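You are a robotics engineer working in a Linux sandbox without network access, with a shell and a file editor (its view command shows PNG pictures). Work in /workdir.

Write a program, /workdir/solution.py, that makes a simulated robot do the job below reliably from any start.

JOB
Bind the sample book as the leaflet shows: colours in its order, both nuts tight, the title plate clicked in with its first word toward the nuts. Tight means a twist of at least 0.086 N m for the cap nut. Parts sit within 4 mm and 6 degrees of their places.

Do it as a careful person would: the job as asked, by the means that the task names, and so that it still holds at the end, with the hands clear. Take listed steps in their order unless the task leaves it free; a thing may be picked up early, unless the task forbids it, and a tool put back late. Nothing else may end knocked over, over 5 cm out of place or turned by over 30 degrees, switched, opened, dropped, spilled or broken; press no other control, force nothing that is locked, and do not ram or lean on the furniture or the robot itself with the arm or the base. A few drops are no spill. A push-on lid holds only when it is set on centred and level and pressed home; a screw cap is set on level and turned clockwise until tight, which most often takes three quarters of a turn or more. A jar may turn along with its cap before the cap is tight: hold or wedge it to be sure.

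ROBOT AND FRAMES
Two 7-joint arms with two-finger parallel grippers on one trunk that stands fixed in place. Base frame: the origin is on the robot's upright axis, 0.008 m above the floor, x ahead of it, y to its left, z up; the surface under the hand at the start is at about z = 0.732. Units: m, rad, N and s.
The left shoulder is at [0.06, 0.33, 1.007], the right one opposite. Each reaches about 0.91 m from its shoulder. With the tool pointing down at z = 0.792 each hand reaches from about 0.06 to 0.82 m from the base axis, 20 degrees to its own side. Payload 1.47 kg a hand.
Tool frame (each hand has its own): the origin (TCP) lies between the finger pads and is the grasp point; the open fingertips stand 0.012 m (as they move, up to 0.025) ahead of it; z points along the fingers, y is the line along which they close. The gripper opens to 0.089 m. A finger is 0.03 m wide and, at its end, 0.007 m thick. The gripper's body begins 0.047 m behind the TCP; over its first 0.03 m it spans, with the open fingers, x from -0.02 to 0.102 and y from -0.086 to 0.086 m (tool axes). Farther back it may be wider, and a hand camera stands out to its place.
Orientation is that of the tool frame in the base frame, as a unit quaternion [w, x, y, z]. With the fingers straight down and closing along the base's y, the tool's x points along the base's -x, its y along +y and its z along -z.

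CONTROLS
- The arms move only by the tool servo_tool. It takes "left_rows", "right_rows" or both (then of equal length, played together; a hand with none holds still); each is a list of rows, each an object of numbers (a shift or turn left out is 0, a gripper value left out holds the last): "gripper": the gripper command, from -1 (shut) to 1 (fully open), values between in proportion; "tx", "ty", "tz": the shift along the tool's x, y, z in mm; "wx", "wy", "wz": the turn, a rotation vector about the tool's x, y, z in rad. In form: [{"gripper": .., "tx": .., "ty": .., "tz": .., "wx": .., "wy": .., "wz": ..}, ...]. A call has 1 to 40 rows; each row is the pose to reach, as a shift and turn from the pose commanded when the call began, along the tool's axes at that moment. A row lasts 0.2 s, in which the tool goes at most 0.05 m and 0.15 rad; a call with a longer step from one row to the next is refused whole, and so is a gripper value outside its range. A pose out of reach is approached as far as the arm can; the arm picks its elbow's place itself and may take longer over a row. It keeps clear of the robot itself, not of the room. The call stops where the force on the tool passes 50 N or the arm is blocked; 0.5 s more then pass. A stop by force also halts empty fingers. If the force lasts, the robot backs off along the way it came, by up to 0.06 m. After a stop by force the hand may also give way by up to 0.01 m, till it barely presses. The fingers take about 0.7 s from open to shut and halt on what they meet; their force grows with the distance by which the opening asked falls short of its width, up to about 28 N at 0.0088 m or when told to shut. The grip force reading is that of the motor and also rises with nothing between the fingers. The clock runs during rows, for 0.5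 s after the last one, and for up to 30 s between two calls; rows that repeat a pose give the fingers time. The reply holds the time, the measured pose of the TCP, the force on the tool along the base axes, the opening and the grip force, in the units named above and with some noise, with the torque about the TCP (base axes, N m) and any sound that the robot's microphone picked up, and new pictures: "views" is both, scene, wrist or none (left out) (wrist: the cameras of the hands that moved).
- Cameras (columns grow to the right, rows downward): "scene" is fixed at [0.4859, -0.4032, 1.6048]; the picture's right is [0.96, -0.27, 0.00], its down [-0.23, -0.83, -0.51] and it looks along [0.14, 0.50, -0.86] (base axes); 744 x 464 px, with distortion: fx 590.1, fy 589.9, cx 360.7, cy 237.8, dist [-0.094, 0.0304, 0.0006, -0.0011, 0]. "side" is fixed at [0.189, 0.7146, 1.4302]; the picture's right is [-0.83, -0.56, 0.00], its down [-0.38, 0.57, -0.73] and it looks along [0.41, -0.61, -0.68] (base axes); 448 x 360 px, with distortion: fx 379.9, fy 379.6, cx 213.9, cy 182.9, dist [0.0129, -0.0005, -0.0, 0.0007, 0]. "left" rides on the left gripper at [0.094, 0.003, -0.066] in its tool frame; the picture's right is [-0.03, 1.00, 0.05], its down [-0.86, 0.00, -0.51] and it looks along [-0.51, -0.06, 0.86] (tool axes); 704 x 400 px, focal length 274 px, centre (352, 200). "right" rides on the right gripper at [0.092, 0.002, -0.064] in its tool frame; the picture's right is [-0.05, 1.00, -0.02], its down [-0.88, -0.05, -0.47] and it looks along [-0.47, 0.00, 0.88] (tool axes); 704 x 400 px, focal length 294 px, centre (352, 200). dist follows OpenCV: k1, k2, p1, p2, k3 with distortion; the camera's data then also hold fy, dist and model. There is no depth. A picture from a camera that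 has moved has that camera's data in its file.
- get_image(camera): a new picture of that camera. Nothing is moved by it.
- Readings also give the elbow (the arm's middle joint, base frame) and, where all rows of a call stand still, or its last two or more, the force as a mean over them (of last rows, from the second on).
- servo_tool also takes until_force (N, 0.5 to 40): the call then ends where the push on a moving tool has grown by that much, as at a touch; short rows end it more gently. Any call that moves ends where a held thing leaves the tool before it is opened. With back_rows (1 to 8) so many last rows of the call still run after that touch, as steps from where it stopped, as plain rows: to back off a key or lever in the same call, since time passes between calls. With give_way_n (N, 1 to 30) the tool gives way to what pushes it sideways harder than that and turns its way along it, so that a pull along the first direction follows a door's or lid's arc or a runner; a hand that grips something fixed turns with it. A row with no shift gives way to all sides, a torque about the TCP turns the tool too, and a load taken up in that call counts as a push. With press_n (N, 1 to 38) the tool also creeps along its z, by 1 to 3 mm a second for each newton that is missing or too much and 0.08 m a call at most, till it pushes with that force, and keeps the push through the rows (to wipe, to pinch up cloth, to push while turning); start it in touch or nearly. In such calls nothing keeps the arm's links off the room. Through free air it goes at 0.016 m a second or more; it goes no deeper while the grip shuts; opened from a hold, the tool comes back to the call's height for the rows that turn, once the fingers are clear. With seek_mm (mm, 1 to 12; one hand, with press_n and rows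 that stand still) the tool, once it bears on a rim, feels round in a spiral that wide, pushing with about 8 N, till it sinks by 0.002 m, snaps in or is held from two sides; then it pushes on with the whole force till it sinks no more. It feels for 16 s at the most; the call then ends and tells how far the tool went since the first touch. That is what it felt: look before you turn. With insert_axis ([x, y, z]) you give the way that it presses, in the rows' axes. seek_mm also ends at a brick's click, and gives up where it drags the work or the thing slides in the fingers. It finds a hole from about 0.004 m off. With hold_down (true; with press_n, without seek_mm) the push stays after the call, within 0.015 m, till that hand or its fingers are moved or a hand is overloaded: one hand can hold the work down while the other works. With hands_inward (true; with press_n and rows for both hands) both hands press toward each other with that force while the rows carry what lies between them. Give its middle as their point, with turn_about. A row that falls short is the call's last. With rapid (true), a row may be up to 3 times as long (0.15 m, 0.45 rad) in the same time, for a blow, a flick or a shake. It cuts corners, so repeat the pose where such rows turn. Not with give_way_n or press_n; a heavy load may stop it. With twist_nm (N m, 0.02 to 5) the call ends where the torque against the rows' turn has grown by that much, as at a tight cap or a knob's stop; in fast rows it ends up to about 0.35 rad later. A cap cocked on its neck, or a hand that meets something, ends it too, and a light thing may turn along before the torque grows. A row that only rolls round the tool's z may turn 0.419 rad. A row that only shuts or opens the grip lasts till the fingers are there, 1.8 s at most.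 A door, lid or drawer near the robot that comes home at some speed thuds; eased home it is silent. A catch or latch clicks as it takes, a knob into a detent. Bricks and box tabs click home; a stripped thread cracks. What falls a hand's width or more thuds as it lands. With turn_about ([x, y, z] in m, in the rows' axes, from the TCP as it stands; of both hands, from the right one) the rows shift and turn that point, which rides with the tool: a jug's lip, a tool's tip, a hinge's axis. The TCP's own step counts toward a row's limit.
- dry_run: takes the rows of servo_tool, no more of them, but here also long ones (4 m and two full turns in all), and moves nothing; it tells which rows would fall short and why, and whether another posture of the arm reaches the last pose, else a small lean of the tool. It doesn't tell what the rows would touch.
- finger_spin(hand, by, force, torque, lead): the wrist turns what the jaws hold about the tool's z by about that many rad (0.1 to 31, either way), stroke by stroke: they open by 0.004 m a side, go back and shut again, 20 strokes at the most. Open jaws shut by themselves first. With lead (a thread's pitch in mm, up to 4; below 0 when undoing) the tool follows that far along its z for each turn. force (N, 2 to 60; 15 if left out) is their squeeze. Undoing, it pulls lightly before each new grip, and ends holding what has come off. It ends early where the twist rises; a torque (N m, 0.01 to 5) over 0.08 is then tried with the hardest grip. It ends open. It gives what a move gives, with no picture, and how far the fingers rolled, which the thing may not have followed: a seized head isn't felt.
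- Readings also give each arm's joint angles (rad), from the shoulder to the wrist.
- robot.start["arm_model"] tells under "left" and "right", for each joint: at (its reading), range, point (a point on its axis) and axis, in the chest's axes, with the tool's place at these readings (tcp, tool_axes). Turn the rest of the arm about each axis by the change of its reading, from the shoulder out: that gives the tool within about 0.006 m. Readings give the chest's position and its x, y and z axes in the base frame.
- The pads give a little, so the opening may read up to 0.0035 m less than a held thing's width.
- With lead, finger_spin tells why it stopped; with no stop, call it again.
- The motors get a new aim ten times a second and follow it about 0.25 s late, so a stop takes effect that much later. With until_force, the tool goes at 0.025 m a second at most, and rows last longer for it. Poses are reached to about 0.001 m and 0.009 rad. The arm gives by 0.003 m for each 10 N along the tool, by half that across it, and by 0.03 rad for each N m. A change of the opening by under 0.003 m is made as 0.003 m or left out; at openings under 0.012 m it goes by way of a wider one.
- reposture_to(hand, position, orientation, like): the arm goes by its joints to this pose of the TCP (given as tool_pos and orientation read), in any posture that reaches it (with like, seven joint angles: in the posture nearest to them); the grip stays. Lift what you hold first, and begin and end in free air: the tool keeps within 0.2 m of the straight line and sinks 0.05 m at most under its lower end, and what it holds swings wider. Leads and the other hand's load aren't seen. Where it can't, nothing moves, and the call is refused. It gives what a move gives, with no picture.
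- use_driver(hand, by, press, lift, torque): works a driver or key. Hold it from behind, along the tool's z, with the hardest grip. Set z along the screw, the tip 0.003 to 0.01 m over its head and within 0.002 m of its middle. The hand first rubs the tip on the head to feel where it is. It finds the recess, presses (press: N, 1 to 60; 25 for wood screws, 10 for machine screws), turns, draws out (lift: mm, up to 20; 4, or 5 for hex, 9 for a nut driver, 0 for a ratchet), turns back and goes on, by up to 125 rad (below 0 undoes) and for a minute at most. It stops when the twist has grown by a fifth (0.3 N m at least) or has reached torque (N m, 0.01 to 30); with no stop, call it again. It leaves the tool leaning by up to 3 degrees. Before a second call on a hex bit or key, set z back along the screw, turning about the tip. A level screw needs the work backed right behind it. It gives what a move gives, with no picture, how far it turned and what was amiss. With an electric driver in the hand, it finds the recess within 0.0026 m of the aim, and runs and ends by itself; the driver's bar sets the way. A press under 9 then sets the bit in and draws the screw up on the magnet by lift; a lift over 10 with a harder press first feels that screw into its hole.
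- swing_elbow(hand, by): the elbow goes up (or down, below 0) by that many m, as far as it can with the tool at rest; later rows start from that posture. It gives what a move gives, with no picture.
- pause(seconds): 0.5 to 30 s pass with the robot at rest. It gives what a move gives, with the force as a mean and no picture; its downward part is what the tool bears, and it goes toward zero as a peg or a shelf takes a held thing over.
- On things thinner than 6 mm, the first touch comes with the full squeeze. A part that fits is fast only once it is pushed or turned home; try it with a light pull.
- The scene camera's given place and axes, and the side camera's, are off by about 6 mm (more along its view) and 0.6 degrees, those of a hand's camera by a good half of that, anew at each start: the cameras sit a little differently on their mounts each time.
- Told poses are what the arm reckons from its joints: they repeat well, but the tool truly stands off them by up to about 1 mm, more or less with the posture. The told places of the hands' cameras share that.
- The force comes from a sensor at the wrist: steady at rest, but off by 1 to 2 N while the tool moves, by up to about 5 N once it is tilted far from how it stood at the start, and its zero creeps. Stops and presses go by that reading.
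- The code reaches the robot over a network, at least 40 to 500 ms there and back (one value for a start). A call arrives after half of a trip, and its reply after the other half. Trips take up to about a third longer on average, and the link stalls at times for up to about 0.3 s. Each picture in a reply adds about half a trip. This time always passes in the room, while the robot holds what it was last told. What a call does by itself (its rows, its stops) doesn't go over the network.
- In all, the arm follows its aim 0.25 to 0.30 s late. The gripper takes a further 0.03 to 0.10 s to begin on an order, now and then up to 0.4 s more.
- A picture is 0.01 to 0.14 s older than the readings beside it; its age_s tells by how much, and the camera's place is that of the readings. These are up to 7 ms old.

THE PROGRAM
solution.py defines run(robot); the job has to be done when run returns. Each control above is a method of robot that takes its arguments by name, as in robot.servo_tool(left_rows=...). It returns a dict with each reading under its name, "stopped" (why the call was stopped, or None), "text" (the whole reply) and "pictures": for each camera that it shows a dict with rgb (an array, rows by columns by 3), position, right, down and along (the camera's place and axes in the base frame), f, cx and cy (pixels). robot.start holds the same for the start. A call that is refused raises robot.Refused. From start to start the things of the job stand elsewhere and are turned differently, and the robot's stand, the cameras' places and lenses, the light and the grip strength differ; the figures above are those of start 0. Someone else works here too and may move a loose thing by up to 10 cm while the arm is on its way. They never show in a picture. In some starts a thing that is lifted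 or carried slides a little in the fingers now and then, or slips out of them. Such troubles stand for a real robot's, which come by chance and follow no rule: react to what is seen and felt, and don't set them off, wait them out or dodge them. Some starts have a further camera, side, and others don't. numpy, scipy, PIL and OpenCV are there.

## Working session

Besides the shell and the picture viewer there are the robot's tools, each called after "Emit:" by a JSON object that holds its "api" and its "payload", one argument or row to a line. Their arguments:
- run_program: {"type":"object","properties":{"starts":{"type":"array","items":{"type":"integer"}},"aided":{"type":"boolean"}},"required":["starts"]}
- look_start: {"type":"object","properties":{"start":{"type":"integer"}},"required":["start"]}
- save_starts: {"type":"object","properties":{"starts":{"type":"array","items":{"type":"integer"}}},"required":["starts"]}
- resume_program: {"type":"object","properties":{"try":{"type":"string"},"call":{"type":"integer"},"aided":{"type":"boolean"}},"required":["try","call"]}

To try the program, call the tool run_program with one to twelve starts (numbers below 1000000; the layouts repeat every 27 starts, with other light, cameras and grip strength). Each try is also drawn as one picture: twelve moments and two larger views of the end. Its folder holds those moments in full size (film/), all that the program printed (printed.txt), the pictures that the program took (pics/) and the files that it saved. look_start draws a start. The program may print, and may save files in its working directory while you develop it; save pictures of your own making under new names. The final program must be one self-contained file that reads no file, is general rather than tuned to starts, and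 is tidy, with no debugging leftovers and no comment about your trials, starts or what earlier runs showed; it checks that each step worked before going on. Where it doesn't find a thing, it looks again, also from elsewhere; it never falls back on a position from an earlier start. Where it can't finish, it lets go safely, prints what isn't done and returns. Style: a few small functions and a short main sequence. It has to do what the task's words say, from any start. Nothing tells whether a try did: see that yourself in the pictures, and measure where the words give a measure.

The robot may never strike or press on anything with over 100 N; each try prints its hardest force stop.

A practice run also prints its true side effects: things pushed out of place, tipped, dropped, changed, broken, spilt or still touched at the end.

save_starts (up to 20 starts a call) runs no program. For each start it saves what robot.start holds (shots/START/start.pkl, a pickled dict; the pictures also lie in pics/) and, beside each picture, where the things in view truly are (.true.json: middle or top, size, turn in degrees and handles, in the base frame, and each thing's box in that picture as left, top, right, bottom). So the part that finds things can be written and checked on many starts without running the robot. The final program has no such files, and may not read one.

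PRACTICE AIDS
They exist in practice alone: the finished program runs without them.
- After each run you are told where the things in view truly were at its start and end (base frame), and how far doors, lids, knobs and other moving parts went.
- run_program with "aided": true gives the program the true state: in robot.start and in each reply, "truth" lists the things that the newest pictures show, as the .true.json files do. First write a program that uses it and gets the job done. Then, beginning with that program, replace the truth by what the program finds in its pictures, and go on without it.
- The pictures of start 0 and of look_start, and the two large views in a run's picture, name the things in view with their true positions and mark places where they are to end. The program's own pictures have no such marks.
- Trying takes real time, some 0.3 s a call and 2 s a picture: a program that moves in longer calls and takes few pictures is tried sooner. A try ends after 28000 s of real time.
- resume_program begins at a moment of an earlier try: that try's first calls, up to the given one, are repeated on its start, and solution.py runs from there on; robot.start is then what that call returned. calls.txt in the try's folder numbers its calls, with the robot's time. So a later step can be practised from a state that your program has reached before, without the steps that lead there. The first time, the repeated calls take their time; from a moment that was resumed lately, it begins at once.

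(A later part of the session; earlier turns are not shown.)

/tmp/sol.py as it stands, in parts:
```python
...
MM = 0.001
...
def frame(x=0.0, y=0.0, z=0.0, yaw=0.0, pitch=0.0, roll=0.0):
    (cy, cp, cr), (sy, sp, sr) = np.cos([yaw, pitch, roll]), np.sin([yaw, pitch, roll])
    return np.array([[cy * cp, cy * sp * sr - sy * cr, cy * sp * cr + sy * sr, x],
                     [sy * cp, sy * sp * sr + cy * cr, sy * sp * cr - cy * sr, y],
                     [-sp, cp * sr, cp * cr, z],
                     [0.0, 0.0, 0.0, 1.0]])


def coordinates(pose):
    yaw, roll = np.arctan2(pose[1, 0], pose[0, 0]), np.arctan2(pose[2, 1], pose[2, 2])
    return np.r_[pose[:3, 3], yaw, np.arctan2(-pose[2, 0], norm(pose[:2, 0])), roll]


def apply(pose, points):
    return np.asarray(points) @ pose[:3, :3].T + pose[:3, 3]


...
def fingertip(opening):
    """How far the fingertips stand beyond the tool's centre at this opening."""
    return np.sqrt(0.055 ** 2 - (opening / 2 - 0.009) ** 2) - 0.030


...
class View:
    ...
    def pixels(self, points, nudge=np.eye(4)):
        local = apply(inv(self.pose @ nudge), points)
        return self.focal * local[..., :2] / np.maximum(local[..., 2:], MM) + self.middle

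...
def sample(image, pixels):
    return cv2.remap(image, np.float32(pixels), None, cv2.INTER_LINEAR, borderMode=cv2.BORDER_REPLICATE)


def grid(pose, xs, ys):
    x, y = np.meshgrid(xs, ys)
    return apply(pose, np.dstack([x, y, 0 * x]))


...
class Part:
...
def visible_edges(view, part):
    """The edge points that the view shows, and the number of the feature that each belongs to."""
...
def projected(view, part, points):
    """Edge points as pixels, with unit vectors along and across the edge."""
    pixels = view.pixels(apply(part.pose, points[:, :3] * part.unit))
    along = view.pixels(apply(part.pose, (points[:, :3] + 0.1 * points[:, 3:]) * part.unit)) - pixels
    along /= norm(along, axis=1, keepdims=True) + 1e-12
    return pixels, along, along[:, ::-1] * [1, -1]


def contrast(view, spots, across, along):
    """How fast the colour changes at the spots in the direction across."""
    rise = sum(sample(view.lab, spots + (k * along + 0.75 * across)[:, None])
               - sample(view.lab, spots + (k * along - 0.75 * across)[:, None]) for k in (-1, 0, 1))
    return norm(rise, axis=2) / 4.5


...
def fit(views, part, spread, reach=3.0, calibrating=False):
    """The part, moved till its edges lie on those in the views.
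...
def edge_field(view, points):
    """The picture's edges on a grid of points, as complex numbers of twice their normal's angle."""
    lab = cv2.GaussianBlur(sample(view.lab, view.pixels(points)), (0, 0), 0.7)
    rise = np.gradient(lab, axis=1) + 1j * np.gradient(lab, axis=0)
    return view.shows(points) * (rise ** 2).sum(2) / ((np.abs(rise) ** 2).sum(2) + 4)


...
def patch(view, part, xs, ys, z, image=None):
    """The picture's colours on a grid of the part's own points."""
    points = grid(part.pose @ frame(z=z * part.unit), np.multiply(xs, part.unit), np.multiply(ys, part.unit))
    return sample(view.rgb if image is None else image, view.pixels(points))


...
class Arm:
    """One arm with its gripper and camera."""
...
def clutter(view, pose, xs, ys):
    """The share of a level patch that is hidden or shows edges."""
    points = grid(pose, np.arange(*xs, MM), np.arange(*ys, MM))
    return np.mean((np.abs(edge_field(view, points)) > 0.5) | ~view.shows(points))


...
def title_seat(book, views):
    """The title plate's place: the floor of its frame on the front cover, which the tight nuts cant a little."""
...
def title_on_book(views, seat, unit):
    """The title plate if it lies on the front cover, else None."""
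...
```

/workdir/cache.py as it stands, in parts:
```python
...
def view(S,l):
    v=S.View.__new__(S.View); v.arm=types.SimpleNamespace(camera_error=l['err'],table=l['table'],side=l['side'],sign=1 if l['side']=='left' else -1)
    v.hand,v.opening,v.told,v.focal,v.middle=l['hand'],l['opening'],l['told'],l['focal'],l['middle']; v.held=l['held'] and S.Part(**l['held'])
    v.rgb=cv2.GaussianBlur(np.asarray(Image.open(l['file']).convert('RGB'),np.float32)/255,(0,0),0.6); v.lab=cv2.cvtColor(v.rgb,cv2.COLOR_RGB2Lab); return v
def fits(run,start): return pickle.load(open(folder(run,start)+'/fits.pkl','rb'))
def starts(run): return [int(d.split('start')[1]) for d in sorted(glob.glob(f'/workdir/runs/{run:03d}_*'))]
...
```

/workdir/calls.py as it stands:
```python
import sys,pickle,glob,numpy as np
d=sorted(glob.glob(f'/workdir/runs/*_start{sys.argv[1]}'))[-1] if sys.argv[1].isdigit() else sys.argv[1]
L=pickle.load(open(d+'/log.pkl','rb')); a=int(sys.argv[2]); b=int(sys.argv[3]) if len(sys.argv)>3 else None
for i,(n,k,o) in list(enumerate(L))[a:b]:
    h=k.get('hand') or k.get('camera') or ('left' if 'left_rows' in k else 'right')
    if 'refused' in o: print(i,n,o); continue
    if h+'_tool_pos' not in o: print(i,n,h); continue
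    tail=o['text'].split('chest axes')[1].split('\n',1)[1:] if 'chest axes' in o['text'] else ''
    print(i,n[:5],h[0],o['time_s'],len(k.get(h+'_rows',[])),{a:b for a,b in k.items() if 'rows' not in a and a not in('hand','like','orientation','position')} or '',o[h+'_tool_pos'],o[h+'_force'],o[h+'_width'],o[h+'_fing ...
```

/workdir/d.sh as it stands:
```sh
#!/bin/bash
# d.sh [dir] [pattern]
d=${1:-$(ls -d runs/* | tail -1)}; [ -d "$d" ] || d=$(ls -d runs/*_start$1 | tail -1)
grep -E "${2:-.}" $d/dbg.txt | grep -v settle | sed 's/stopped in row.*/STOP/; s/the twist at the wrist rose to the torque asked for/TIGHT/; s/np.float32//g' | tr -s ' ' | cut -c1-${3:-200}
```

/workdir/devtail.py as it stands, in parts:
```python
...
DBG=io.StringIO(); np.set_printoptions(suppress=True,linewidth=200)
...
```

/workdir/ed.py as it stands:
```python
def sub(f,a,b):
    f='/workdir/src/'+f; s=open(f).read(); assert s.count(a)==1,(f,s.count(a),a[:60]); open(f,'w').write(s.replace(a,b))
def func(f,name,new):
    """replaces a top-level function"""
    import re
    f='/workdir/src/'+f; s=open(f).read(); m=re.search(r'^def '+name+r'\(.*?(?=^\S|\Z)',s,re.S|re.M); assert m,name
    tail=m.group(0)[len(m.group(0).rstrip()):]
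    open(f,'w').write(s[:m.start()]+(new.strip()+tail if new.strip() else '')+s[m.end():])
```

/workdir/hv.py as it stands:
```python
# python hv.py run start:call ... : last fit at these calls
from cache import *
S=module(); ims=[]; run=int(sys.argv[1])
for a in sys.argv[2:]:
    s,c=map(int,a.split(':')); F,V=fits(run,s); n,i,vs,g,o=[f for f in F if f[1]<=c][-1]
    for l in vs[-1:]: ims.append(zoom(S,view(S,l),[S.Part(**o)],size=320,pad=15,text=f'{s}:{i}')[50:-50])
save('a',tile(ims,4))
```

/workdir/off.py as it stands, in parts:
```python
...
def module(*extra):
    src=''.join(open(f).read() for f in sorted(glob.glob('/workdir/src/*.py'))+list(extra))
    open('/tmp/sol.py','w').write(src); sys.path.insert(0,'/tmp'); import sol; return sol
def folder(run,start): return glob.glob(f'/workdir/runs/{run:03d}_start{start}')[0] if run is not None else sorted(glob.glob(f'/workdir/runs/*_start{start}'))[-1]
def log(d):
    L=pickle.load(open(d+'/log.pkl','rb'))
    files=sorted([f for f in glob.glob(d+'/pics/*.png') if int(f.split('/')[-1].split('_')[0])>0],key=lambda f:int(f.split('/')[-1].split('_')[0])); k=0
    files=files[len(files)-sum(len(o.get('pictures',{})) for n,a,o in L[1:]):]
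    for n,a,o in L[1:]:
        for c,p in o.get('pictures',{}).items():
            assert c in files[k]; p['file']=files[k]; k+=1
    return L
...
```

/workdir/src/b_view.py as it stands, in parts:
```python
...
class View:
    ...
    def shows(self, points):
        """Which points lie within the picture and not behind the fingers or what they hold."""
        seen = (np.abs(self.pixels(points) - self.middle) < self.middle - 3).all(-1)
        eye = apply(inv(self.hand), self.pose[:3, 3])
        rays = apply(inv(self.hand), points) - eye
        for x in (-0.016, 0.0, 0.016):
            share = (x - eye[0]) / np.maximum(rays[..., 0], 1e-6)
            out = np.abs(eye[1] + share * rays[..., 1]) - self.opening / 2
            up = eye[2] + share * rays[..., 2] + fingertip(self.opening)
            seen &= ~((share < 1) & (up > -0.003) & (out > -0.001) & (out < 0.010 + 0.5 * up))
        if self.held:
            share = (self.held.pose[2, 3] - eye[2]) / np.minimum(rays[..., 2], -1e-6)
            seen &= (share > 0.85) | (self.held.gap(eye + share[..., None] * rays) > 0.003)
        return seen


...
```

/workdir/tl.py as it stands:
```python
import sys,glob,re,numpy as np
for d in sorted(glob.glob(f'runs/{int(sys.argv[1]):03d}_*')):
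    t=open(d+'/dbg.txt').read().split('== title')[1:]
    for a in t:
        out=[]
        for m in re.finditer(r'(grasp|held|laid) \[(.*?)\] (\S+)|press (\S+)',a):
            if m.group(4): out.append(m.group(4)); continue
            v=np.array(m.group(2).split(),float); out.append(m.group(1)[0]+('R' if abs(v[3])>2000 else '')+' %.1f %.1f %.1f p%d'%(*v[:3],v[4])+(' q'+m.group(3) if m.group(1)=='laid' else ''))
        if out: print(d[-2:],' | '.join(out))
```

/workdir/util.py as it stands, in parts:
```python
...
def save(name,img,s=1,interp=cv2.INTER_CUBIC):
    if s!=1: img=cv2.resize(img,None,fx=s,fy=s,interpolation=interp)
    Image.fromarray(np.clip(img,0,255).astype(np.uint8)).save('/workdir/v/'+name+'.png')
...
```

```bash
cd /workdir && cat > tt.py <<'E'
from cache import *
import io
S=module(); S.DBG=io.StringIO(); np.set_printoptions(suppress=True,linewidth=200)
for s in starts(37):
    F,V=fits(37,s); seen=set(); book=None
    for n,i,vs,g,o in F:
        if o['kind']=='back cover' and o['quality']>0.55: book=S.Part(**o)
        if 'title' in n and len(vs)==2 and o['kind'].startswith('title') and i not in seen:
            seen.add(i); views=[view(S,l) for l in vs]; t=time.time()
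            seat=S.title_seat(book,views); 
            if vs[0]['held']: seat0=seat; print(s,i,'seat',S.DBG.getvalue().split('\n')[-2]); continue
            try: seat=seat0
            except NameError: pass
            p=S.title_on_book(views,seat,book.unit)
            print(s,i,n.split()[1:3],p and np.round(S.coordinates(np.linalg.inv(seat)@p.pose)*1000,1),p and round(p.quality,2),round(time.time()-t,1))
    try: del seat0
    except NameError: pass
E
python tt.py; python tl.py 37
```

```text
40 605 seat   seat [ -0.3   0.    4.3   0.5 -66.3   0.1] 0.99
40 617 ['title_standing_proud', 'click_in_title'] [-1.9 -0.7  3.6  5.7  7.1  4.3] 0.98 1.8
40 626 ['click_in_title', 'attempt'] [-2.1 -0.8  3.5 -1.4  7.8  1.8] 0.98 1.7
40 638 seat   seat [ -0.    0.    4.9  -0.6 -72.6   0.3] 0.99
40 659 ['title_standing_proud', 'click_in_title'] [  1.6   0.1   2.7 -10.1   5.7   2. ] 0.97 1.8
42 635 seat   seat [ -0.5  -0.    3.9  -0.3 -56.4  -0.2] 0.99
42 653 ['click_in_title', 'attempt'] [-0.2  0.   2.9  0.4 -0.6  2.8] 0.98 1.9
42 666 seat   seat [ -0.4  -0.4   4.4  -0.7 -63.2  -0.1] 0.99
42 676 ['title_standing_proud', 'click_in_title'] [ 1.6 -0.6  3.4 -0.8  7.   2.7] 0.98 1.5
43 588 seat   seat [ -0.   -0.2   4.8   0.3 -68.5   0.1] 0.99
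43 599 ['title_standing_proud', 'click_in_title'] [-0.  -0.2  2.9 -2.6 15.3  3.3] 0.98 1.6
43 608 ['click_in_title', 'attempt'] [-0.2 -0.2  2.6 -1.  18.   4. ] 0.98 1.6
43 621 seat   seat [ -0.1  -0.3   4.7   0.7 -68.6   0.2] 0.99
43 641 ['click_in_title', 'attempt'] [ 0.8 -0.   3.1  1.6 -2.8  9.7] 0.98 2.0
43 654 seat   seat [ -0.4  -0.2   4.5   0.8 -64.1  -0.2] 0.99
43 665 ['title_standing_proud', 'click_in_title'] [1.3 0.3 2.8 2.1 0.8 7.2] 0.98 2.0
44 595 seat   seat [ -0.    0.    4.   -0.1 -65.5   0.2] 0.99
44 607 ['title_standing_proud', 'click_in_title'] [  3.   -0.3   3.4  -6.6 -14.   -2.7] 0.97 1.6
44 616 ['click_in_title', 'attempt'] [  3.1  -0.4   3.4  -7.6 -15.2  -2.9] 0.97 1.4
44 635 seat   seat [ -0.1   0.2   3.7   0.2 -66.8   0.2] 0.99
44 644 ['title_standing_proud', 'click_in_title'] [ 2.1  0.1  3.3 19.8 23.6  1.1] 0.97 2.0
45 623 seat   seat [ -0.1  -0.9   3.9 -12.4 -62.2   0.7] 0.99
45 634 ['title_standing_proud', 'click_in_title'] [-2.  -0.8  3.2 -2.7  6.5 -6. ] 0.97 1.9
45 643 ['click_in_title', 'attempt'] [-1.9 -0.8  3.3  1.1  7.1 -8.8] 0.98 1.5
45 656 seat   seat [  0.2  -0.9   4.1 -12.  -63.1   0.6] 0.99
45 709 ['click_in_title', 'attempt'] [-0.5 -0.3  3.6 -4.3 -6.  -6.9] 0.96 2.1
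45 721 seat   seat [  0.   -1.    3.8 -13.5 -59.6   0.8] 0.99
46 602 seat   seat [ -0.1  -0.9   4.1  -8.9 -66.7   0.5] 0.99
46 612 ['title_standing_proud', 'click_in_title'] [-1.5 -0.7  3.7  2.5  8.5  6. ] 0.97 1.3
48 631 seat   seat [ -0.1  -0.1   4.2   0.2 -67.2   0.1] 0.99
48 643 ['title_standing_proud', 'click_in_title'] [-1.8 -0.6  3.4 14.8  3.1  1.8] 0.97 1.3
48 652 ['click_in_title', 'attempt'] [-1.7 -0.4  3.9  9.2  1.9 -1.3] 0.94 1.4
48 663 ['click_in_title', 'attempt'] [-2.1 -1.   3.1  6.4 11.9 -4.8] 0.98 1.4
48 674 ['click_in_title', 'attempt'] [-1.7 -0.3  3.9  8.7  2.7 -0.6] 0.94 1.5
48 687 seat   seat [ -0.   -0.1   4.2  -0.9 -66.9   0.3] 0.99
48 696 ['title_standing_proud', 'click_in_title'] [-0.  -0.9  4.   0.4  7.2 -1.4] 0.96 1.5
49 633 seat   seat [ -0.2   0.1   3.9  -0.3 -62.5  -0.1] 0.99
49 643 ['title_standing_proud', 'click_in_title'] [ 2.1 -0.2  3.3 44.8 -7.2 -3.2] 0.95 2.0
49 686 ['click_in_title', 'attempt'] [  1.9  -0.9   3.2   4.7 -13.6  -2.5] 0.98 2.0
49 699 seat   seat [ -0.2   0.1   4.    3.4 -69.5  -0.5] 0.99
49 708 ['title_standing_proud', 'click_in_title'] [-1.3  0.1  3.1  1.  13.4  2.9] 0.98 1.4
50 608 seat   seat [ -0.2   0.8   4.9   1.2 -72.7   0.4] 0.99
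50 620 ['title_standing_proud', 'click_in_title'] [ 0.7 -0.1  3.1 23.1 16.7  6. ] 0.97 1.4
40 g 0.1 0.1 -23.2 p2 | h 1.3 0.3 -22.7 p-13 | h 1.2 0.2 -22.9 p-15 | l -4.6 -2.0 -1.3 p48 q0.71
40 gR 0.9 0.0 -24.4 p-4 | hR 1.6 0.1 -25.4 p-20 | hR 2.2 0.4 -26.1 p-17 | hR 3.1 0.5 -26.4 p-11 | hR 3.0 0.5 -27.0 p-11 | l -1.0 -1.1 -2.5 p53 q0.75 | snap
42 gR 0.8 -0.3 -22.4 p-2 | hR 1.0 0.2 -22.3 p10 | hR 1.4 0.2 -22.5 p19
42 gR 1.0 -0.8 -25.5 p3 | hR 1.4 -0.2 -26.0 p-11 | hR 1.6 -0.1 -26.1 p-9 | l -0.4 1.1 -0.8 p34 q0.82 | snap
43 g -0.2 -0.0 -25.3 p-1 | h 0.9 0.3 -25.3 p-9 | h 1.2 -0.1 -25.3 p-14 | l -1.8 -1.2 -0.9 p49 q0.79
43 gR 0.6 -0.8 -26.3 p1 | hR 1.2 0.1 -26.8 p-13 | hR 1.8 0.3 -27.0 p-14
43 gR 0.8 -1.6 -25.5 p2 | hR 1.2 0.1 -26.1 p-12 | hR 1.9 0.3 -26.5 p-12 | hR 2.3 0.3 -26.7 p-8 | l 1.1 0.5 0.9 p25 q0.96 | None | snap
44 gR 0.2 -0.2 -22.5 p0 | hR 1.7 -0.1 -22.0 p11 | hR 1.4 0.2 -22.2 p16 | l 2.9 -0.5 2.6 p62 q0.93
44 gR -0.6 -0.3 -25.8 p-1 | hR -6.2 0.2 -27.0 p-11 | hR -6.0 -0.2 -27.2 p-8 | l 1.2 0.6 1.2 p25 q0.98 | None | snap
45 g 0.4 -0.5 -23.1 p1 | h 1.5 0.1 -22.6 p-10 | h 1.9 -0.0 -22.7 p-10 | l -4.8 1.4 -2.1 p51 q0.58
45 gR 0.3 -0.2 -26.0 p-4 | hR -0.1 0.4 -26.0 p6 | hR -0.2 0.0 -26.2 p9
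45 gR 0.4 0.0 -25.3 p1 | hR -0.2 0.1 -26.0 p-1 | hR 0.2 -0.1 -26.0 p3
46 g 0.3 -0.2 -22.8 p2 | h 1.2 0.1 -22.9 p-3 | h 1.8 -0.1 -23.1 p-8 | l -1.4 -0.3 1.7 p51 q0.94 | None | snap
48 g 0.4 -0.3 -22.6 p0 | h 0.8 0.1 -22.5 p-10 | h 1.3 -0.1 -22.6 p-14 | l -4.0 -2.0 -1.3 p47 q0.65
48 gR 0.2 0.1 -25.2 p0 | hR -0.2 -0.1 -25.3 p14 | hR -0.4 0.1 -25.4 p19 | l -1.7 0.4 0.3 p41 q0.9 | snap
49 gR -0.1 0.5 -22.6 p1 | hR 1.3 -0.1 -22.4 p13 | hR 1.4 -0.3 -22.4 p23 | l -0.7 1.9 -2.9 p52 q0.59
49 gR 0.6 -0.5 -24.9 p4 | hR -3.7 -0.3 -25.8 p-13 | hR -3.4 -0.4 -26.0 p-9 | l -1.6 0.0 1.4 p22 q0.98 | snap
50 gR 0.2 0.1 -22.2 p-2 | hR 0.4 0.3 -22.6 p2 | hR 0.4 0.1 -23.0 p6 | l -1.3 1.5 -0.9 p48 q0.75 | None | snap
```

```bash
cd /workdir && for s in 40 41 42 43 44 45 46 48 49 50; do echo "#$s"; ./d.sh runs/037_start$s "sunk|^spin|!! .*nut|== .*nut" 200 | sed -E 's/^spin ([0-9.-]+) \[[^]]*\] \[[^]]*\] [^ ]+ [^ ]+ [^ ]+/s\1/; s/sunk \[ ?[^ ]+ +[^ ]+ +([^ ]{6}).*/k\1/; s/== (.{6}).* ([0-9]+)$/=\1@\2/' | cut -c1-40| tr '\n' ' '; echo; done
```

```text
#40
=first @462  k0.0044 s14.992  s20.071  s0.698 TIGHT =second@505  k0.0041 s14.992  s19.897  s3.194 TIGHT =tighte@539 s1.518 TIGHT s0.035 TIGHT s0.017 TIGHT 
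#41
=first @486  k0.0113 !! first nut: the nut did not start on i =first @528 !! first nut: the fingers met something  =first @537  k0.0079 !! first nut: the nut did not start on i =first @580 !! first nut: the right arm fell short ( 
#42
=first @506  k0.0045 s9.809  s18.5  s5.376 TIGHT =second@547  k0.0045 s14.992  s16.93  s2.286 TIGHT =tighte@580 s0.017 TIGHT s0.017 TIGHT 
#43
=first @429  k0.0049 s14.992  s17.628  s3.194 TIGHT =second@473  k0.0043 s14.992  s17.628  s3.84 TIGHT =tighte@506 s1.676 TIGHT s0.646 TIGHT s0.017 TIGHT s0.017 TIGHT 
#44
=first @447  k0.0057 s14.992  s12.898 TIGHT =second@486  k0.0052 s14.992  s14.486  s0.663 TIGHT =tighte@521 s2.234 TIGHT s0.803 TIGHT s0.017 TIGHT s0.035 TIGHT 
#45
=first @465  k0.0067 s14.992  s16.616  s2.967 TIGHT =second@517  k0.0049 s14.992  s19.042 TIGHT =tighte@563 s0.227 TIGHT s0.297 TIGHT 
#46
=first @450  k0.0062 s14.992  s15.516  s0.663 TIGHT =second@494  k0.0055 s14.992  s17.383 TIGHT =tighte@528 s1.501 TIGHT s0.471 TIGHT s0.209 TIGHT s0.017 TIGHT 
#48
=first @462 !! first nut: the fingers did not close  =first @482  k0.0047 s9.879  s18.5  s9.46 TIGHT =second@522  k0.0045 s14.992  s20.071  s3.002 TIGHT =tighte@564 s0.541 TIGHT s0.017 TIGHT s0.017 TIGHT 
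#49
=first @430  k0.0052 s9.791  s18.675  s11.467 TIGHT =second@470  k0.0108 !! second nut: the nut did not start on  =second@509  k0.0051 s14.992  s17.628  s8.186 TIGHT =tighte@553 s1.484 TIGHT s0.716 TIGHT s0.017 TIGHT s0.017 TIGHT 
#50
=first @448  k0.0049 s8.325  s18.5  s6.336 TIGHT =second@491  k0.0045 s14.992  s17.628  s3.368 TIGHT =tighte@524 s1.501 TIGHT s0.593 TIGHT s0.332 TIGHT s0.035 TIGHT s0.14 TIGHT 
```

```bash
cd /workdir && python calls.py runs/037_start41 516 527 100; echo; python calls.py runs/037_start41 566 579 100; echo; python calls.py runs/037_start49 497 507 100; echo;  python calls.py runs/037_start50 476 486 100
```

```text
516 servo r 850.7 9  [0.41, -0.0155, 0.8245] [0.2, -0.5, -0.1] 0.0152 24.6  
517 servo r 852.3 5  [0.4104, -0.0148, 0.8236] [0.0, -0.5, 0.1] 0.0152 24.7  
518 get_image right
519 servo r 853.8 4 {'until_force': 1.5} [0.4103, -0.0146, 0.8191] [0.5, -0.3, -0.2] 0.0152 24.3  
520 servo r 855.3 3 {'until_force': 2.0} [0.4109, -0.014, 0.8164] [0.1, -0.4, 1.7] 0.0152 24.0 stopped in row 3 (right hand): the force on the tool changed stopped in row 3 (right hand): the force on the tool changed by as much as was asked; the commanded 
521 servo r 859.5 18 {'press_n': 3.0} [0.4102, -0.0149, 0.81] [-0.5, -0.7, 0.3] 0.0152 23.6  
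522 servo r 863.6 18  [0.5956, -0.1557, 0.8008] [0.5, -0.4, -0.5] 0.0152 23.4  
523 servo r 865.6 7 {'until_force': 2.5} [0.5957, -0.1559, 0.7742] [0.6, -0.7, -0.1] 0.0152 23.7  
524 servo r 866.8 2  [0.5957, -0.1559, 0.7743] [0.6, -0.7, -0.1] 0.0244 0.0  
525 servo r 868.4 5  [0.5955, -0.1558, 0.8549] [0.3, -0.5, 0.0] 0.0244 0.0  
526 servo r 871.6 13  [0.5507, -0.2992, 0.921] [0.4, -0.3, -0.2] 0.0244 0.0  

566 servo l 934.0 3  [0.4019, 0.1136, 0.7968] [-0.3, 0.3, 5.7] 0.0 19.9  
567 servo r 935.8 6  [0.4516, -0.0599, 0.8528] [0.6, -0.4, -0.1] 0.0147 24.5  
568 get_image right
569 servo r 937.7 6  [0.3374, -0.047, 0.8527] [0.4, -0.2, -0.3] 0.0147 24.8  
570 get_image right
571 servo r 940.5 9  [0.4037, -0.0133, 0.8213] [0.5, -0.4, -0.2] 0.0147 25.1  
572 get_image right
573 servo r 942.1 4 {'until_force': 1.5} [0.4039, -0.0131, 0.8179] [-0.3, -1.0, 3.1] 0.0147 25.1  
574 servo r 943.6 3 {'until_force': 2.0} [0.4039, -0.0142, 0.8122] [1.1, 0.1, 1.0] 0.0152 24.4 stopped in row 3 (right hand): the force on the tool changed stopped in row 3 (right hand): the force on the tool changed by as much as was asked; the commanded 
575 servo r 947.7 18 {'press_n': 3.0} [0.404, -0.0138, 0.8118] [-0.2, -1.4, 3.0] 0.0152 24.5  
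576 servo r 954.7 32  [0.6015, -0.1495, 0.8165] [-5.3, -2.0, 24.5] 0.0147 24.1  
577 servo r 956.4 6  [0.6004, -0.1516, 0.8175] [-1.2, -0.6, 1.5] 0.0152 24.2 stopped in row 6 (right hand): the force on the tool passed  stops so far: 1, the hardest at 55 N stopped in row 6 (right hand): the force on the tool passed its
578 servo r 958.2 6  [0.6009, -0.1518, 0.8175] [-5.1, -2.4, 26.8] 0.0156 25.2  stops so far: 1, the hardest at 55 N

497 servo r 996.5 5  [0.3632, -0.006, 0.8304] [-1.4, -0.7, -0.4] 0.0149 23.4  
498 servo r 998.0 5  [0.3635, -0.0056, 0.8299] [-1.2, -0.7, -0.7] 0.0149 24.2  
499 get_image right
500 servo r 999.5 4 {'until_force': 1.5} [0.3636, -0.0051, 0.8253] [-1.4, -0.6, -0.2] 0.0149 23.8  
501 servo r 1000.8 3 {'until_force': 2.0} [0.3637, -0.0051, 0.8234] [-1.6, -1.0, -0.5] 0.0149 24.1 stopped in row 3 (right hand): the force on the tool changed stopped in row 3 (right hand): the force on the tool changed by as much as was asked; the commanded 
502 servo r 1005.0 18 {'press_n': 3.0} [0.3638, -0.0053, 0.8166] [-1.1, -1.0, 1.0] 0.0144 23.5  
503 servo r 1009.1 18  [0.563, -0.0359, 0.807] [-1.6, -0.9, -0.3] 0.0144 23.4  
504 servo r 1011.1 7 {'until_force': 2.5} [0.5626, -0.0355, 0.7806] [-1.5, -0.9, 0.0] 0.0144 22.9  
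505 servo r 1012.3 2  [0.5628, -0.0355, 0.7808] [-1.5, -0.9, 0.1] 0.0236 0.1  
506 servo r 1013.9 5  [0.5631, -0.0357, 0.8614] [-1.1, -0.9, -0.2] 0.0236 0.1  

476 servo r 878.4 6  [0.3391, -0.0523, 0.8553] [-0.1, 0.3, 0.4] 0.0148 25.7  
477 get_image right
478 servo r 881.8 9  [0.4014, -0.0154, 0.8226] [-0.2, 0.2, 0.4] 0.0148 25.4  
479 servo r 883.6 5  [0.4047, -0.0133, 0.8229] [-0.2, 0.4, 0.5] 0.0148 25.4  
480 servo r 885.5 5  [0.4032, -0.0142, 0.8228] [-0.1, 0.2, 0.3] 0.0148 25.6  
481 servo r 887.3 5  [0.403, -0.015, 0.823] [0.0, 0.3, 0.4] 0.0148 25.4  
482 get_image right
483 servo r 889.3 4 {'until_force': 1.5} [0.4034, -0.0147, 0.8184] [0.0, -0.1, 1.2] 0.0148 25.8  
484 servo r 890.7 3 {'until_force': 2.0} [0.4034, -0.015, 0.8158] [0.5, 0.3, 0.9] 0.0148 26.0 stopped in row 3 (right hand): the force on the tool changed stopped in row 3 (right hand): the force on the tool changed by as much as was asked; the commanded 
485 servo r 895.1 18 {'press_n': 3.0} [0.4032, -0.0146, 0.8153] [-0.7, -0.1, 3.4] 0.0148 25.5  
```

```bash
cd /workdir && python calls.py runs/037_start41 527 560 0 | cut -c1-150; ./d.sh runs/037_start41 | tail -32
```

```text
527 servo l 876.4 21  [0.55, 0.2996, 0.92] [0.8, -0.6, 0.5] 0.0 20.2  
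528 servo r 878.9 7  [0.5218, -0.3794, 0.8249] [0.4, -0.5, 0.0] 0.0888 0.0  
529 get_image right
530 servo r 880.9 6  [0.5827, -0.3783, 0.8238] [0.1, -0.3, -0.3] 0.0888 0.1  
531 get_image right
532 servo r 882.6 5  [0.5515, -0.3779, 0.8239] [0.5, -0.3, -0.2] 0.0888 0.0  
533 get_image right
534 servo r 886.6 16  [0.5517, -0.3177, 0.79] [0.6, -0.5, 0.0] 0.0223 0.2  
535 servo r 888.3 6 {'until_force': 2.5} [0.552, -0.3175, 0.7806] [0.2, -0.9, 0.2] 0.0223 0.0 stopped in row 6 (right hand): the force on the tool cha
536 servo r 891.6 14  [0.5493, -0.3002, 0.9202] [0.2, -0.3, -0.2] 0.0223 0.2  
537 servo r 894.6 9  [0.7069, -0.3359, 0.824] [0.2, -0.3, 0.2] 0.0888 0.2  
538 get_image right
539 servo r 896.6 6  [0.7273, -0.2867, 0.8246] [0.2, 0.0, -0.1] 0.0888 0.1  
540 get_image right
541 servo r 898.8 7  [0.5996, -0.2701, 0.9203] [0.2, -0.2, 0.0] 0.0888 0.0  
542 get_image right
543 servo r 900.8 6  [0.5998, -0.1799, 0.9204] [0.2, 0.0, 0.0] 0.0888 0.0  
544 get_image right
545 servo r 902.8 6  [0.5992, -0.09, 0.9202] [0.5, -0.5, 0.3] 0.0888 0.0  
546 get_image right
547 servo r 904.8 6  [0.5981, 0.0003, 0.9197] [0.6, -0.4, 0.1] 0.0888 0.1  
548 get_image right
549 servo r 907.6 10  [0.5662, -0.214, 0.8251] [0.4, -0.1, 0.0] 0.0888 0.0  
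550 get_image right
551 servo r 909.6 6  [0.6273, -0.2135, 0.8253] [0.1, -0.2, 0.2] 0.0888 0.2  
552 get_image right
553 servo r 911.3 5  [0.5954, -0.2126, 0.8234] [0.1, -0.1, 0.0] 0.0888 0.1  
554 get_image right
555 servo r 914.3 11  [0.5963, -0.1527, 0.7891] [0.2, -0.4, 0.2] 0.0228 0.1  
556 servo r 916.0 6 {'until_force': 2.5} [0.596, -0.1527, 0.7747] [0.3, -0.3, 0.4] 0.0228 0.0  
557 servo r 917.2 2  [0.596, -0.1528, 0.7746] [0.2, -0.2, 0.4] 0.0147 24.8  
558 servo r 918.8 5  [0.5958, -0.1529, 0.8343] [0.6, -0.2, -0.1] 0.0147 24.8  
559 servo r 921.2 9  [0.46, -0.0589, 0.8534] [0.2, -0.2, -0.1] 0.0147 24.8  
 nut 1 [ 0.5946 -0.1565 0.0146] [0. 0. 1.] 0.98
found nut None [ 0.5946 -0.1565 0.7534] 0.0 0.98
 grasp [ -0.4 -0.2 -28.8 0.3 2. 0.2] -0.0002 23.9 [0.0, -0.8, -0.4]
 book 2 [ 392.7 -14.1 738.8 1502. ] 0.75
hold [401.8, 113.1, 796.7, 3073.6, 3.5, 952.2] [-0.4, 0.2, 5.0] -0.11 0.0 20.3 
 book 2 [ 393.1 -14.3 738.8 1499.8] 0.59
 held [ 0.7 -0.4 -29.8 0. 2. 0. ] 0.69
 held [ 1. -0.2 -30.1 0. 2. 0. ] 0.73
on [410.9, -14.0, 816.4, -1001.6, -0.2, -4.5] [0.1, -0.4, 1.7] 0.0 0.0152 24.0 STOP
 sunk [ 0.00047641 -0.00159936 0.0113163 ]
!! first nut: the nut did not start on its post 522
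== first nut 871.6 528
 nut 1 [ 0.5489 -0.3208 0.015 ] [ 0. 0. -1.] 0.24
 nut 1 [ 0.552 -0.3176 0.015 ] [0. 0. 1.] 0.97
found nut None [ 0.552 -0.3176 0.7538] 0.0 0.97
!! first nut: the fingers met something beside the nut 536
== first nut 891.6 537
survey right [('nu', (0.98)), ('nu', (0.94)), ('nu', (0.61))]
 nut 1 [ 0.5927 -0.1558 0.0152] [ 0. 0. -1.] 0.36
 nut 1 [ 0.5959 -0.1528 0.0146] [0. 0. 1.] 0.98
found nut None [ 0.5959 -0.1528 0.7534] 0.0 0.98
 grasp [ -0.1 -0. -28. 1. -0. 0. ] -0.0007 24.8 [0.2, -0.2, 0.4]
 book 2 [ 386.9 -12.4 738.8 1452.8] 0.74
hold [401.9, 113.6, 796.8, 3022.6, 0.6, 953.2] [-0.3, 0.3, 5.7] -0.12 0.0 19.9 
 book 2 [ 386.8 -12.4 738.8 1451.7] 0.72
 held [ 1. -0.2 -28.2 0. -0. 0. ] 0.7
 held [ 1.3 -0.2 -28.5 0. -0. 0. ] 0.78
on [403.9, -14.2, 812.2, -1001.6, 2.5, -3.7] [1.1, 0.1, 1.0] -0.01 0.0152 24.4 STOP
 sunk [ 0.00005157 -0.00191805 0.00790916]
!! first nut: the nut did not start on its post 576
== first nut 958.2 580
!! first nut: the right arm fell short (out of reach) 581
```

```bash
cd /workdir && cat > ng.py <<'E'
from cache import *
S=module(); np.set_printoptions(suppress=True,linewidth=200,precision=2)
F,V=fits(37,41); v=view(S,V[533]); mid=np.array([0.552,-0.3176,0.7538])
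L=log(folder(37,41)); print(L[535][2]['right_orientation'])
r=types.SimpleNamespace(start=L[535][2]); A=S.Arm(r,'right'); yaw=S.coordinates(A.pose)[3]; print(yaw)
for y in range(0,180,10):
    pose=S.frame(*mid,np.radians(y)); print(y,[round(S.clutter(v,pose,(-0.017,0.017),ys),2) for ys in ((-0.021,-0.011),(0.011,0.021))],end='; ')
g=S.grid(S.frame(*mid),np.arange(-0.06,0.06,0.00025),np.arange(0.06,-0.06,-0.00025))
a=(S.sample(v.rgb,v.pixels(g))*255).astype(np.uint8)
for s in (-1,1):
    P=S.apply(S.frame(yaw=yaw),[(-15,s*11,0),(15,s*11,0),(15,s*18,0),(-15,s*18,0)]); cv2.polylines(a,[np.int32(P[:,:2]*[4,-4]+240)],True,(255,0,0))
g=S.grid(S.frame(*mid),np.arange(-0.06,0.06,0.001),np.arange(0.06,-0.06,-0.001))
e=cv2.resize(np.uint8(np.abs(S.edge_field(v,g))>0.5)*255,(480,480),interpolation=0)
save('a',np.hstack([a,np.dstack([e]*3)]))
E
python ng.py
```

```text
[0.0, 0.996, 0.087, 0.0]
-2.967336147839599
0 [np.float64(0.15), np.float64(0.35)]; 10 [np.float64(0.25), np.float64(0.27)]; 20 [np.float64(0.35), np.float64(0.27)]; 30 [np.float64(0.4), np.float64(0.26)]; 40 [np.float64(0.4), np.float64(0.21)]; 50 [np.float64(0.37), np.float64(0.22)]; 60 [np.float64(0.44), np.float64(0.26)]; 70 [np.float64(0.52), np.float64(0.29)]; 80 [np.float64(0.61), np.float64(0.28)]; 90 [np.float64(0.63), np.float64(0.3)]; 100 [np.float64(0.6), np.float64(0.33)]; 110 [np.float64(0.57), np.float64(0.38)]; 120 [np.float64(0.55), np.float64(0.42)]; 130 [np.float64(0.67), np.float64(0.44)]; 140 [np.float64(0.7), np.float64(0.39)]; 150 [np.float64(0.67), np.float64(0.28)]; 160 [np.float64(0.61), np.float64(0.15)]; 170 [np.float64(0.47), np.float64(0.12)]; 
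```

View /workdir/v/a.png

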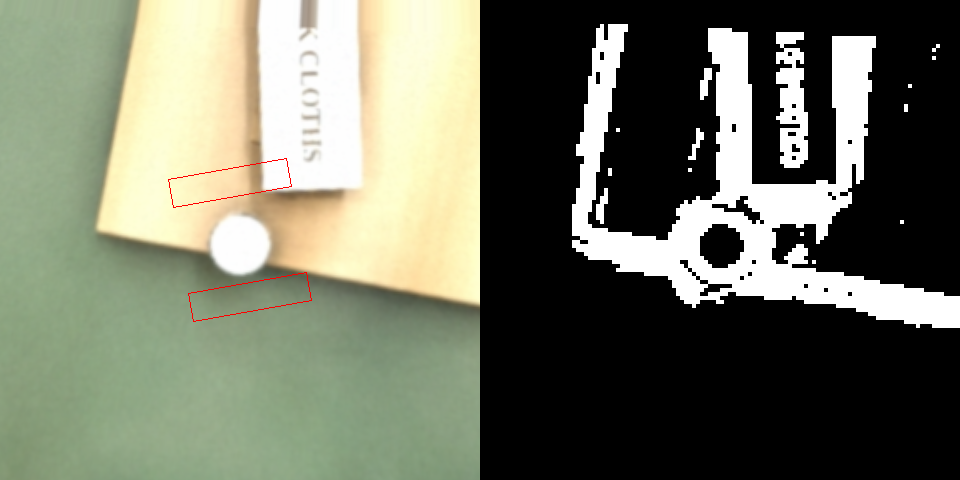

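```bash
cd /workdir && cat > hq.py <<'E'
from cache import *
import io,collections
S=module(); S.DBG=io.StringIO(); np.set_printoptions(suppress=True,linewidth=200,precision=2)
run=int(sys.argv[1]); Q=collections.defaultdict(list)
for s in starts(run):
    F,V=fits(run,s); last={}
    for f in F:
        if 'check_hold' in f[0]: last[f[1]]=f
    for i,(n,i,vs,g,o) in last.items():
        v=view(S,vs[0]); p=S.fit([v],S.Part(**o),S.NUT_IN_THE_FINGERS if o['kind']=='nut' else S.IN_THE_FINGERS,2)
        Q[o['kind']].append((round(float(p.quality),2),round(float(o['quality']),2),f'{s}:{i}',n.split()[2][:4]))
for k,q in Q.items():
    q.sort(); print(k,len(q),np.percentile([a[0] for a in q],[5,25,50]),q[:7])
E
python hq.py 37
```

```text
leaf 241 [0.66 0.82 0.89] [(0.48, 0.68, '43:349', 'thre'), (0.5, 0.5, '41:368', 'thre'), (0.56, 0.56, '41:366', 'line'), (0.56, 0.57, '43:104', 'thre'), (0.59, 0.59, '41:106', 'thre'), (0.59, 0.59, '41:361', 'thre'), (0.6, 0.6, '47:105', 'thre')]
spacer 264 [0.51 0.62 0.68] [(0.37, 0.36, '40:122', 'thre'), (0.37, 0.37, '47:339', 'thre'), (0.38, 0.37, '47:408', 'thre'), (0.38, 0.38, '47:485', 'thre'), (0.44, 0.43, '42:262', 'thre'), (0.44, 0.45, '64:268', 'thre'), (0.46, 0.46, '64:224', 'thre')]
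front cover 30 [0.84 0.86 0.9 ] [(0.83, 0.83, '45:429', 'thre'), (0.84, 0.84, '43:389', 'thre'), (0.84, 0.84, '46:403', 'thre'), (0.84, 0.84, '49:395', 'thre'), (0.85, 0.85, '40:425', 'thre'), (0.85, 0.85, '48:428', 'thre'), (0.85, 0.85, '50:420', 'thre')]
brass strip 34 [0.59 0.77 0.93] [(0.51, 0.5, '41:434', 'thre'), (0.57, 0.57, '49:416', 'thre'), (0.6, 0.6, '45:452', 'thre'), (0.63, 0.63, '48:449', 'thre'), (0.64, 0.63, '41:465', 'thre'), (0.64, 0.65, '46:426', 'thre'), (0.66, 0.65, '40:445', 'thre')]
nut 51 [0.64 0.68 0.72] [(0.62, 0.6, '48:503', 'scre'), (0.64, 0.64, '49:459', 'scre'), (0.64, 0.64, '49:542', 'scre'), (0.64, 0.65, '49:491', 'scre'), (0.65, 0.65, '42:535', 'scre'), (0.65, 0.65, '43:494', 'scre'), (0.65, 0.65, '49:461', 'line')]
title plate 39 [0.73 0.79 0.86] [(0.67, 0.67, '45:717', 'clic'), (0.7, 0.71, '45:652', 'clic'), (0.73, 0.73, '48:683', 'clic'), (0.74, 0.7, '48:689', 'line'), (0.75, 0.74, '45:660', 'line'), (0.75, 0.74, '45:723', 'line'), (0.75, 0.85, '42:637', 'line')]
```

```bash
cd /workdir && python hv.py 37 40:122 42:262 64:268 64:224 41:434 49:416 43:349 41:368 47:339 47:408 41:366 43:104; for s in 64 47 40 42; do ./d.sh runs/037_start$s '!!'; done
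```

```text
!! spacer 1: the spacer has turned in the fingers 116
!! spacer 3: the spacer has turned in the fingers 225
!! spacer 3: the spacer has turned in the fingers 247
!! spacer 3: the spacer has turned in the fingers 269
!! spacer 3: the spacer has turned in the fingers 284
!! spacer 6: the spacer has turned in the fingers 340
!! spacer 7: the spacer has turned in the fingers 409
!! spacer 7: no spacer is to be seen 440
!! spacer 7: no spacer is to be seen 467
!! spacer 7: the spacer has turned in the fingers 486
!! spacer 1: the spacer has turned in the fingers 123
!! title plate: the title plate lies askew 618
!! spacer 4: the spacer has turned in the fingers 263
!! spacer 7: the spacer has turned in the fingers 417
!! title plate: the title plate is not on the book 645
```

View /workdir/v/a.png

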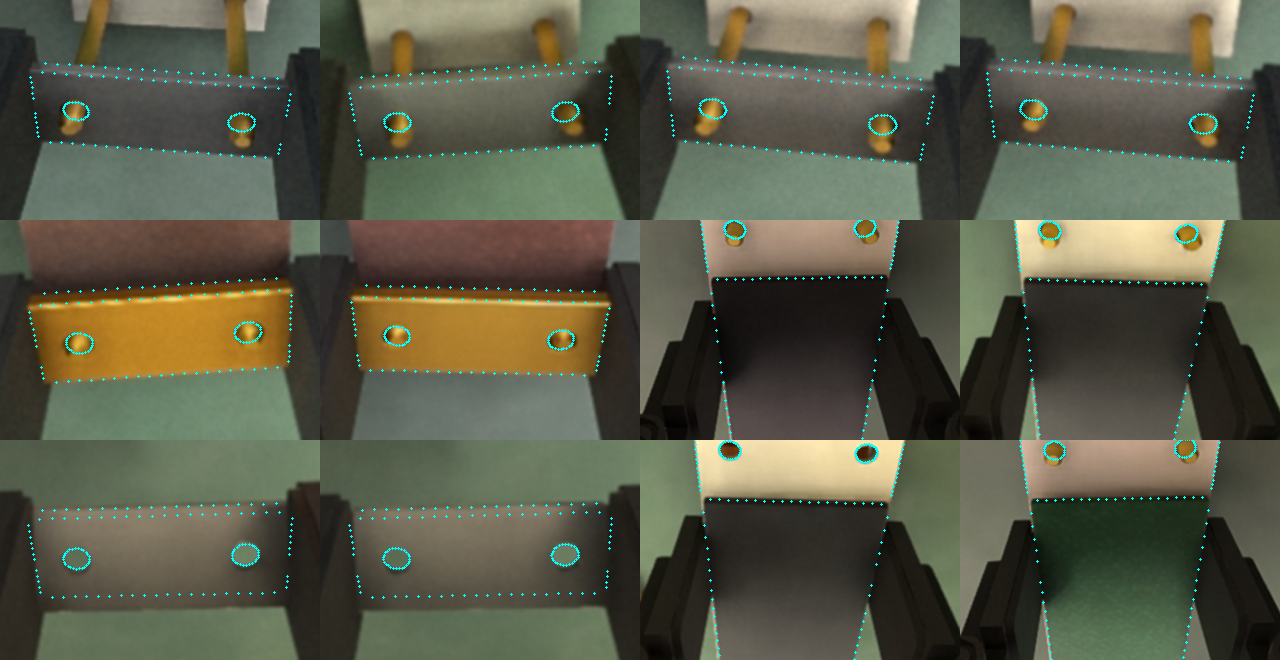

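```bash
cd /workdir && python - <<'E'
from ed import *
sub('b_view.py','''        """Which points lie within the picture and not behind the fingers or what they hold."""
        seen = (np.abs(self.pixels(points) - self.middle) < self.middle - 3).all(-1)
        eye = apply(inv(self.hand), self.pose[:3, 3])
        rays = apply(inv(self.hand), points) - eye
''','''        """Which points lie within the picture, and neither on or behind the fingers nor behind what these hold."""
        seen = (np.abs(self.pixels(points) - self.middle) < self.middle - 3).all(-1)
        eye, points = apply(inv(self.hand), self.pose[:3, 3]), apply(inv(self.hand), points)
        seen &= (np.abs(np.abs(points) - (0, self.opening / 2, 0)) > (0.02, 0.003, fingertip(self.opening) + MM)).any(-1)
        rays = points - eye
''')
E
python hq.py 37
cat > pq.py <<'E'
from cache import *
import io,collections
S=module(); np.set_printoptions(suppress=True,linewidth=200,precision=2)
run=int(sys.argv[1]); Q=collections.defaultdict(list)
for s in starts(run):
    F,V=fits(run,s); last={}
    for f in F:
        if 'check_hold' in f[0]: last[f[1]]=f
    prev=''
    for i,(n,i,vs,g,o) in last.items():
        stage='line' if 'line_up' in n else 'entry' if prev=='line' else 'first'; prev=stage
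        if stage=='first' or o['kind'] in('nut','title plate'): prev='' if o['kind'] in('nut','title plate') else prev; continue
        v=view(S,vs[0]); p=S.Part(**o); sc=[]
        for y in S.POSTS:
            c=S.patch(v,p,[-1,0,1],[y-1,y,y+1],p.height+1).reshape(-1,3)+0.02
            sc.append(np.log(c[:,1]**2/c[:,0]/c[:,2]).max())
        Q[o['kind'],stage].append((round(float(min(sc)),2),f'{s}:{i}'))
for k,q in Q.items():
    q.sort(); print(k,len(q),np.percentile([a[0] for a in q],[0,5,50,95,100]),q[:4] if k[1]=='entry' else '')
E
python pq.py 37
```

```text
leaf 241 [0.68 0.85 0.92] [(0.52, 0.68, '43:349', 'thre'), (0.53, 0.5, '41:368', 'thre'), (0.58, 0.57, '43:104', 'thre'), (0.59, 0.56, '41:366', 'line'), (0.6, 0.59, '41:106', 'thre'), (0.61, 0.59, '41:361', 'thre'), (0.61, 0.6, '47:105', 'thre')]
spacer 264 [0.53 0.63 0.68] [(0.32, 0.37, '47:339', 'thre'), (0.33, 0.37, '47:408', 'thre'), (0.34, 0.38, '47:485', 'thre'), (0.45, 0.45, '64:268', 'thre'), (0.47, 0.49, '50:235', 'thre'), (0.48, 0.51, '48:188', 'thre'), (0.49, 0.46, '64:224', 'thre')]
front cover 30 [0.86 0.88 0.93] [(0.85, 0.84, '49:395', 'thre'), (0.86, 0.83, '45:429', 'thre'), (0.86, 0.84, '46:403', 'thre'), (0.87, 0.84, '43:389', 'thre'), (0.87, 0.85, '44:400', 'thre'), (0.87, 0.85, '48:428', 'thre'), (0.88, 0.85, '40:425', 'thre')]
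brass strip 34 [0.48 0.7  0.91] [(0.36, 0.5, '41:434', 'thre'), (0.45, 0.57, '49:416', 'thre'), (0.49, 0.6, '45:452', 'thre'), (0.51, 0.63, '48:449', 'thre'), (0.54, 0.65, '46:426', 'thre'), (0.55, 0.65, '40:445', 'thre'), (0.58, 0.63, '41:465', 'thre')]
nut 51 [0. 0. 0.] [(0.0, 0.6, '48:503', 'scre'), (0.0, 0.64, '49:459', 'scre'), (0.0, 0.64, '49:542', 'scre'), (0.0, 0.65, '42:535', 'scre'), (0.0, 0.65, '43:494', 'scre'), (0.0, 0.65, '49:461', 'line'), (0.0, 0.65, '49:491', 'scre')]
title plate 39 [0.69 0.92 0.97] [(0.67, 0.67, '45:717', 'clic'), (0.67, 0.71, '45:652', 'clic'), (0.69, 0.73, '48:683', 'clic'), (0.69, 0.81, '49:695', 'clic'), (0.73, 0.7, '48:689', 'line'), (0.75, 0.74, '45:723', 'line'), (0.8, 0.74, '45:660', 'line')]
('leaf', 'line') 81 [-0.32 -0.14  0.21  0.7   0.92] 
('leaf', 'entry') 80 [0.46 0.49 0.78 1.28 1.34] [(0.46, '40:248'), (0.47, '40:290'), (0.47, '40:335'), (0.49, '40:100')]
('spacer', 'line') 89 [0.06 0.08 0.23 0.38 0.4 ] 
('spacer', 'entry') 85 [0.48 0.51 0.75 0.97 1.27] [(0.48, '40:142'), (0.48, '40:355'), (0.49, '40:185'), (0.49, '40:227')]
('front cover', 'line') 10 [-0.01 -0.01  0.06  0.13  0.14] 
('front cover', 'entry') 10 [0.52 0.54 0.82 1.15 1.28] [(0.52, '40:425'), (0.57, '50:420'), (0.66, '48:428'), (0.67, '45:429')]
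('brass strip', 'line') 12 [0.79 0.84 1.27 1.58 1.7 ] 
('brass strip', 'entry') 11 [0.59 0.67 0.93 1.11 1.11] [(0.59, '40:445'), (0.75, '46:426'), (0.77, '48:449'), (0.85, '49:416')]
```

```bash
cd /workdir && python - <<'E'
from ed import *
sub('b_view.py','''        """Which points lie within the picture, and neither on or behind the fingers nor behind what these hold."""
        seen = (np.abs(self.pixels(points) - self.middle) < self.middle - 3).all(-1)
        eye, points = apply(inv(self.hand), self.pose[:3, 3]), apply(inv(self.hand), points)
        seen &= (np.abs(np.abs(points) - (0, self.opening / 2, 0)) > (0.02, 0.003, fingertip(self.opening) + MM)).any(-1)
        rays = points - eye
''','''        """Which points lie within the picture and not behind the fingers or what they hold."""
        seen = (np.abs(self.pixels(points) - self.middle) < self.middle - 3).all(-1)
        eye = apply(inv(self.hand), self.pose[:3, 3])
        rays = apply(inv(self.hand), points) - eye
''')
E
cat > fq.py <<'E'
from cache import *
import io,collections
S=module(); np.set_printoptions(suppress=True,linewidth=200,precision=2)
def feats(view,part):
    points, numbers = S.visible_edges(view, part); _, along, across = S.projected(view, part, points)
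    spots = view.pixels(S.apply(part.pose, points[:, None, :3] * part.unit))
    good, bad = S.contrast(view, spots, across, along) ** 2, S.contrast(view, spots, along, across) ** 2
    a = (good - bad) / (good + bad + 1)
    return [a[numbers == n].mean() if (numbers==n).sum()>=6 else np.nan for n in range(8)]
if __name__=='__main__':
  run=int(sys.argv[1]); Q=collections.defaultdict(list)
  for s in starts(run):
    F,V=fits(run,s); last={}
    for f in F:
        if 'check_hold' in f[0] or 'sight_book' in f[0]: last[f[1],'check_hold' in f[0]]=f
    for _,(n,i,vs,g,o) in last.items():
        if o['kind']=='spacer' or 'brass strip' in o['layers']:
            for k,l in enumerate(vs): Q[o['kind'],'line_up' in n,o['nuts'],len(vs),k].append(feats(view(S,l),S.Part(**o)))
  import warnings; warnings.simplefilter('ignore')
  for k,q in Q.items(): print(k,len(q),np.nanpercentile(q,10,0),np.nanpercentile(q,50,0))
E
python fq.py 37
```

```text
('spacer', False, 0, 1, 0) 175 [0.91 0.3  0.62 0.64 0.38 0.32  nan  nan] [0.97 0.61 0.76 0.76 0.51 0.5   nan  nan]
('spacer', True, 0, 1, 0) 89 [0.92 0.46 0.66 0.62 0.48 0.5   nan  nan] [0.97 0.72 0.82 0.74 0.57 0.67  nan  nan]
('back cover', False, 0, 1, 0) 10 [0.99 0.98 0.15 0.38  nan  nan  nan  nan] [0.99 0.99 0.29 0.53  nan  nan  nan  nan]
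('back cover', False, 0, 2, 0) 24 [0.99 0.99 0.29 0.2   nan  nan  nan  nan] [0.99 0.99 0.45 0.48  nan  nan  nan  nan]
('back cover', False, 0, 2, 1) 24 [0.99 0.97 0.42 0.43  nan  nan  nan  nan] [0.99 0.98 0.57 0.53  nan  nan  nan  nan]
('back cover', False, 1, 2, 0) 21 [0.67 0.98 0.84 0.19  nan  nan  nan  nan] [0.73 0.99 0.88 0.37  nan  nan  nan  nan]
('back cover', False, 1, 2, 1) 21 [0.8  0.72 0.93 0.35  nan  nan  nan  nan] [0.81 0.75 0.96 0.54  nan  nan  nan  nan]
('back cover', False, 2, 2, 0) 81 [0.52 0.72 0.82 0.62  nan  nan  nan  nan] [0.58 0.75 0.89 0.76  nan  nan  nan  nan]
('back cover', False, 2, 2, 1) 81 [0.48 0.7  0.94 0.91  nan  nan  nan  nan] [0.55 0.73 0.96 0.95  nan  nan  nan  nan]
```

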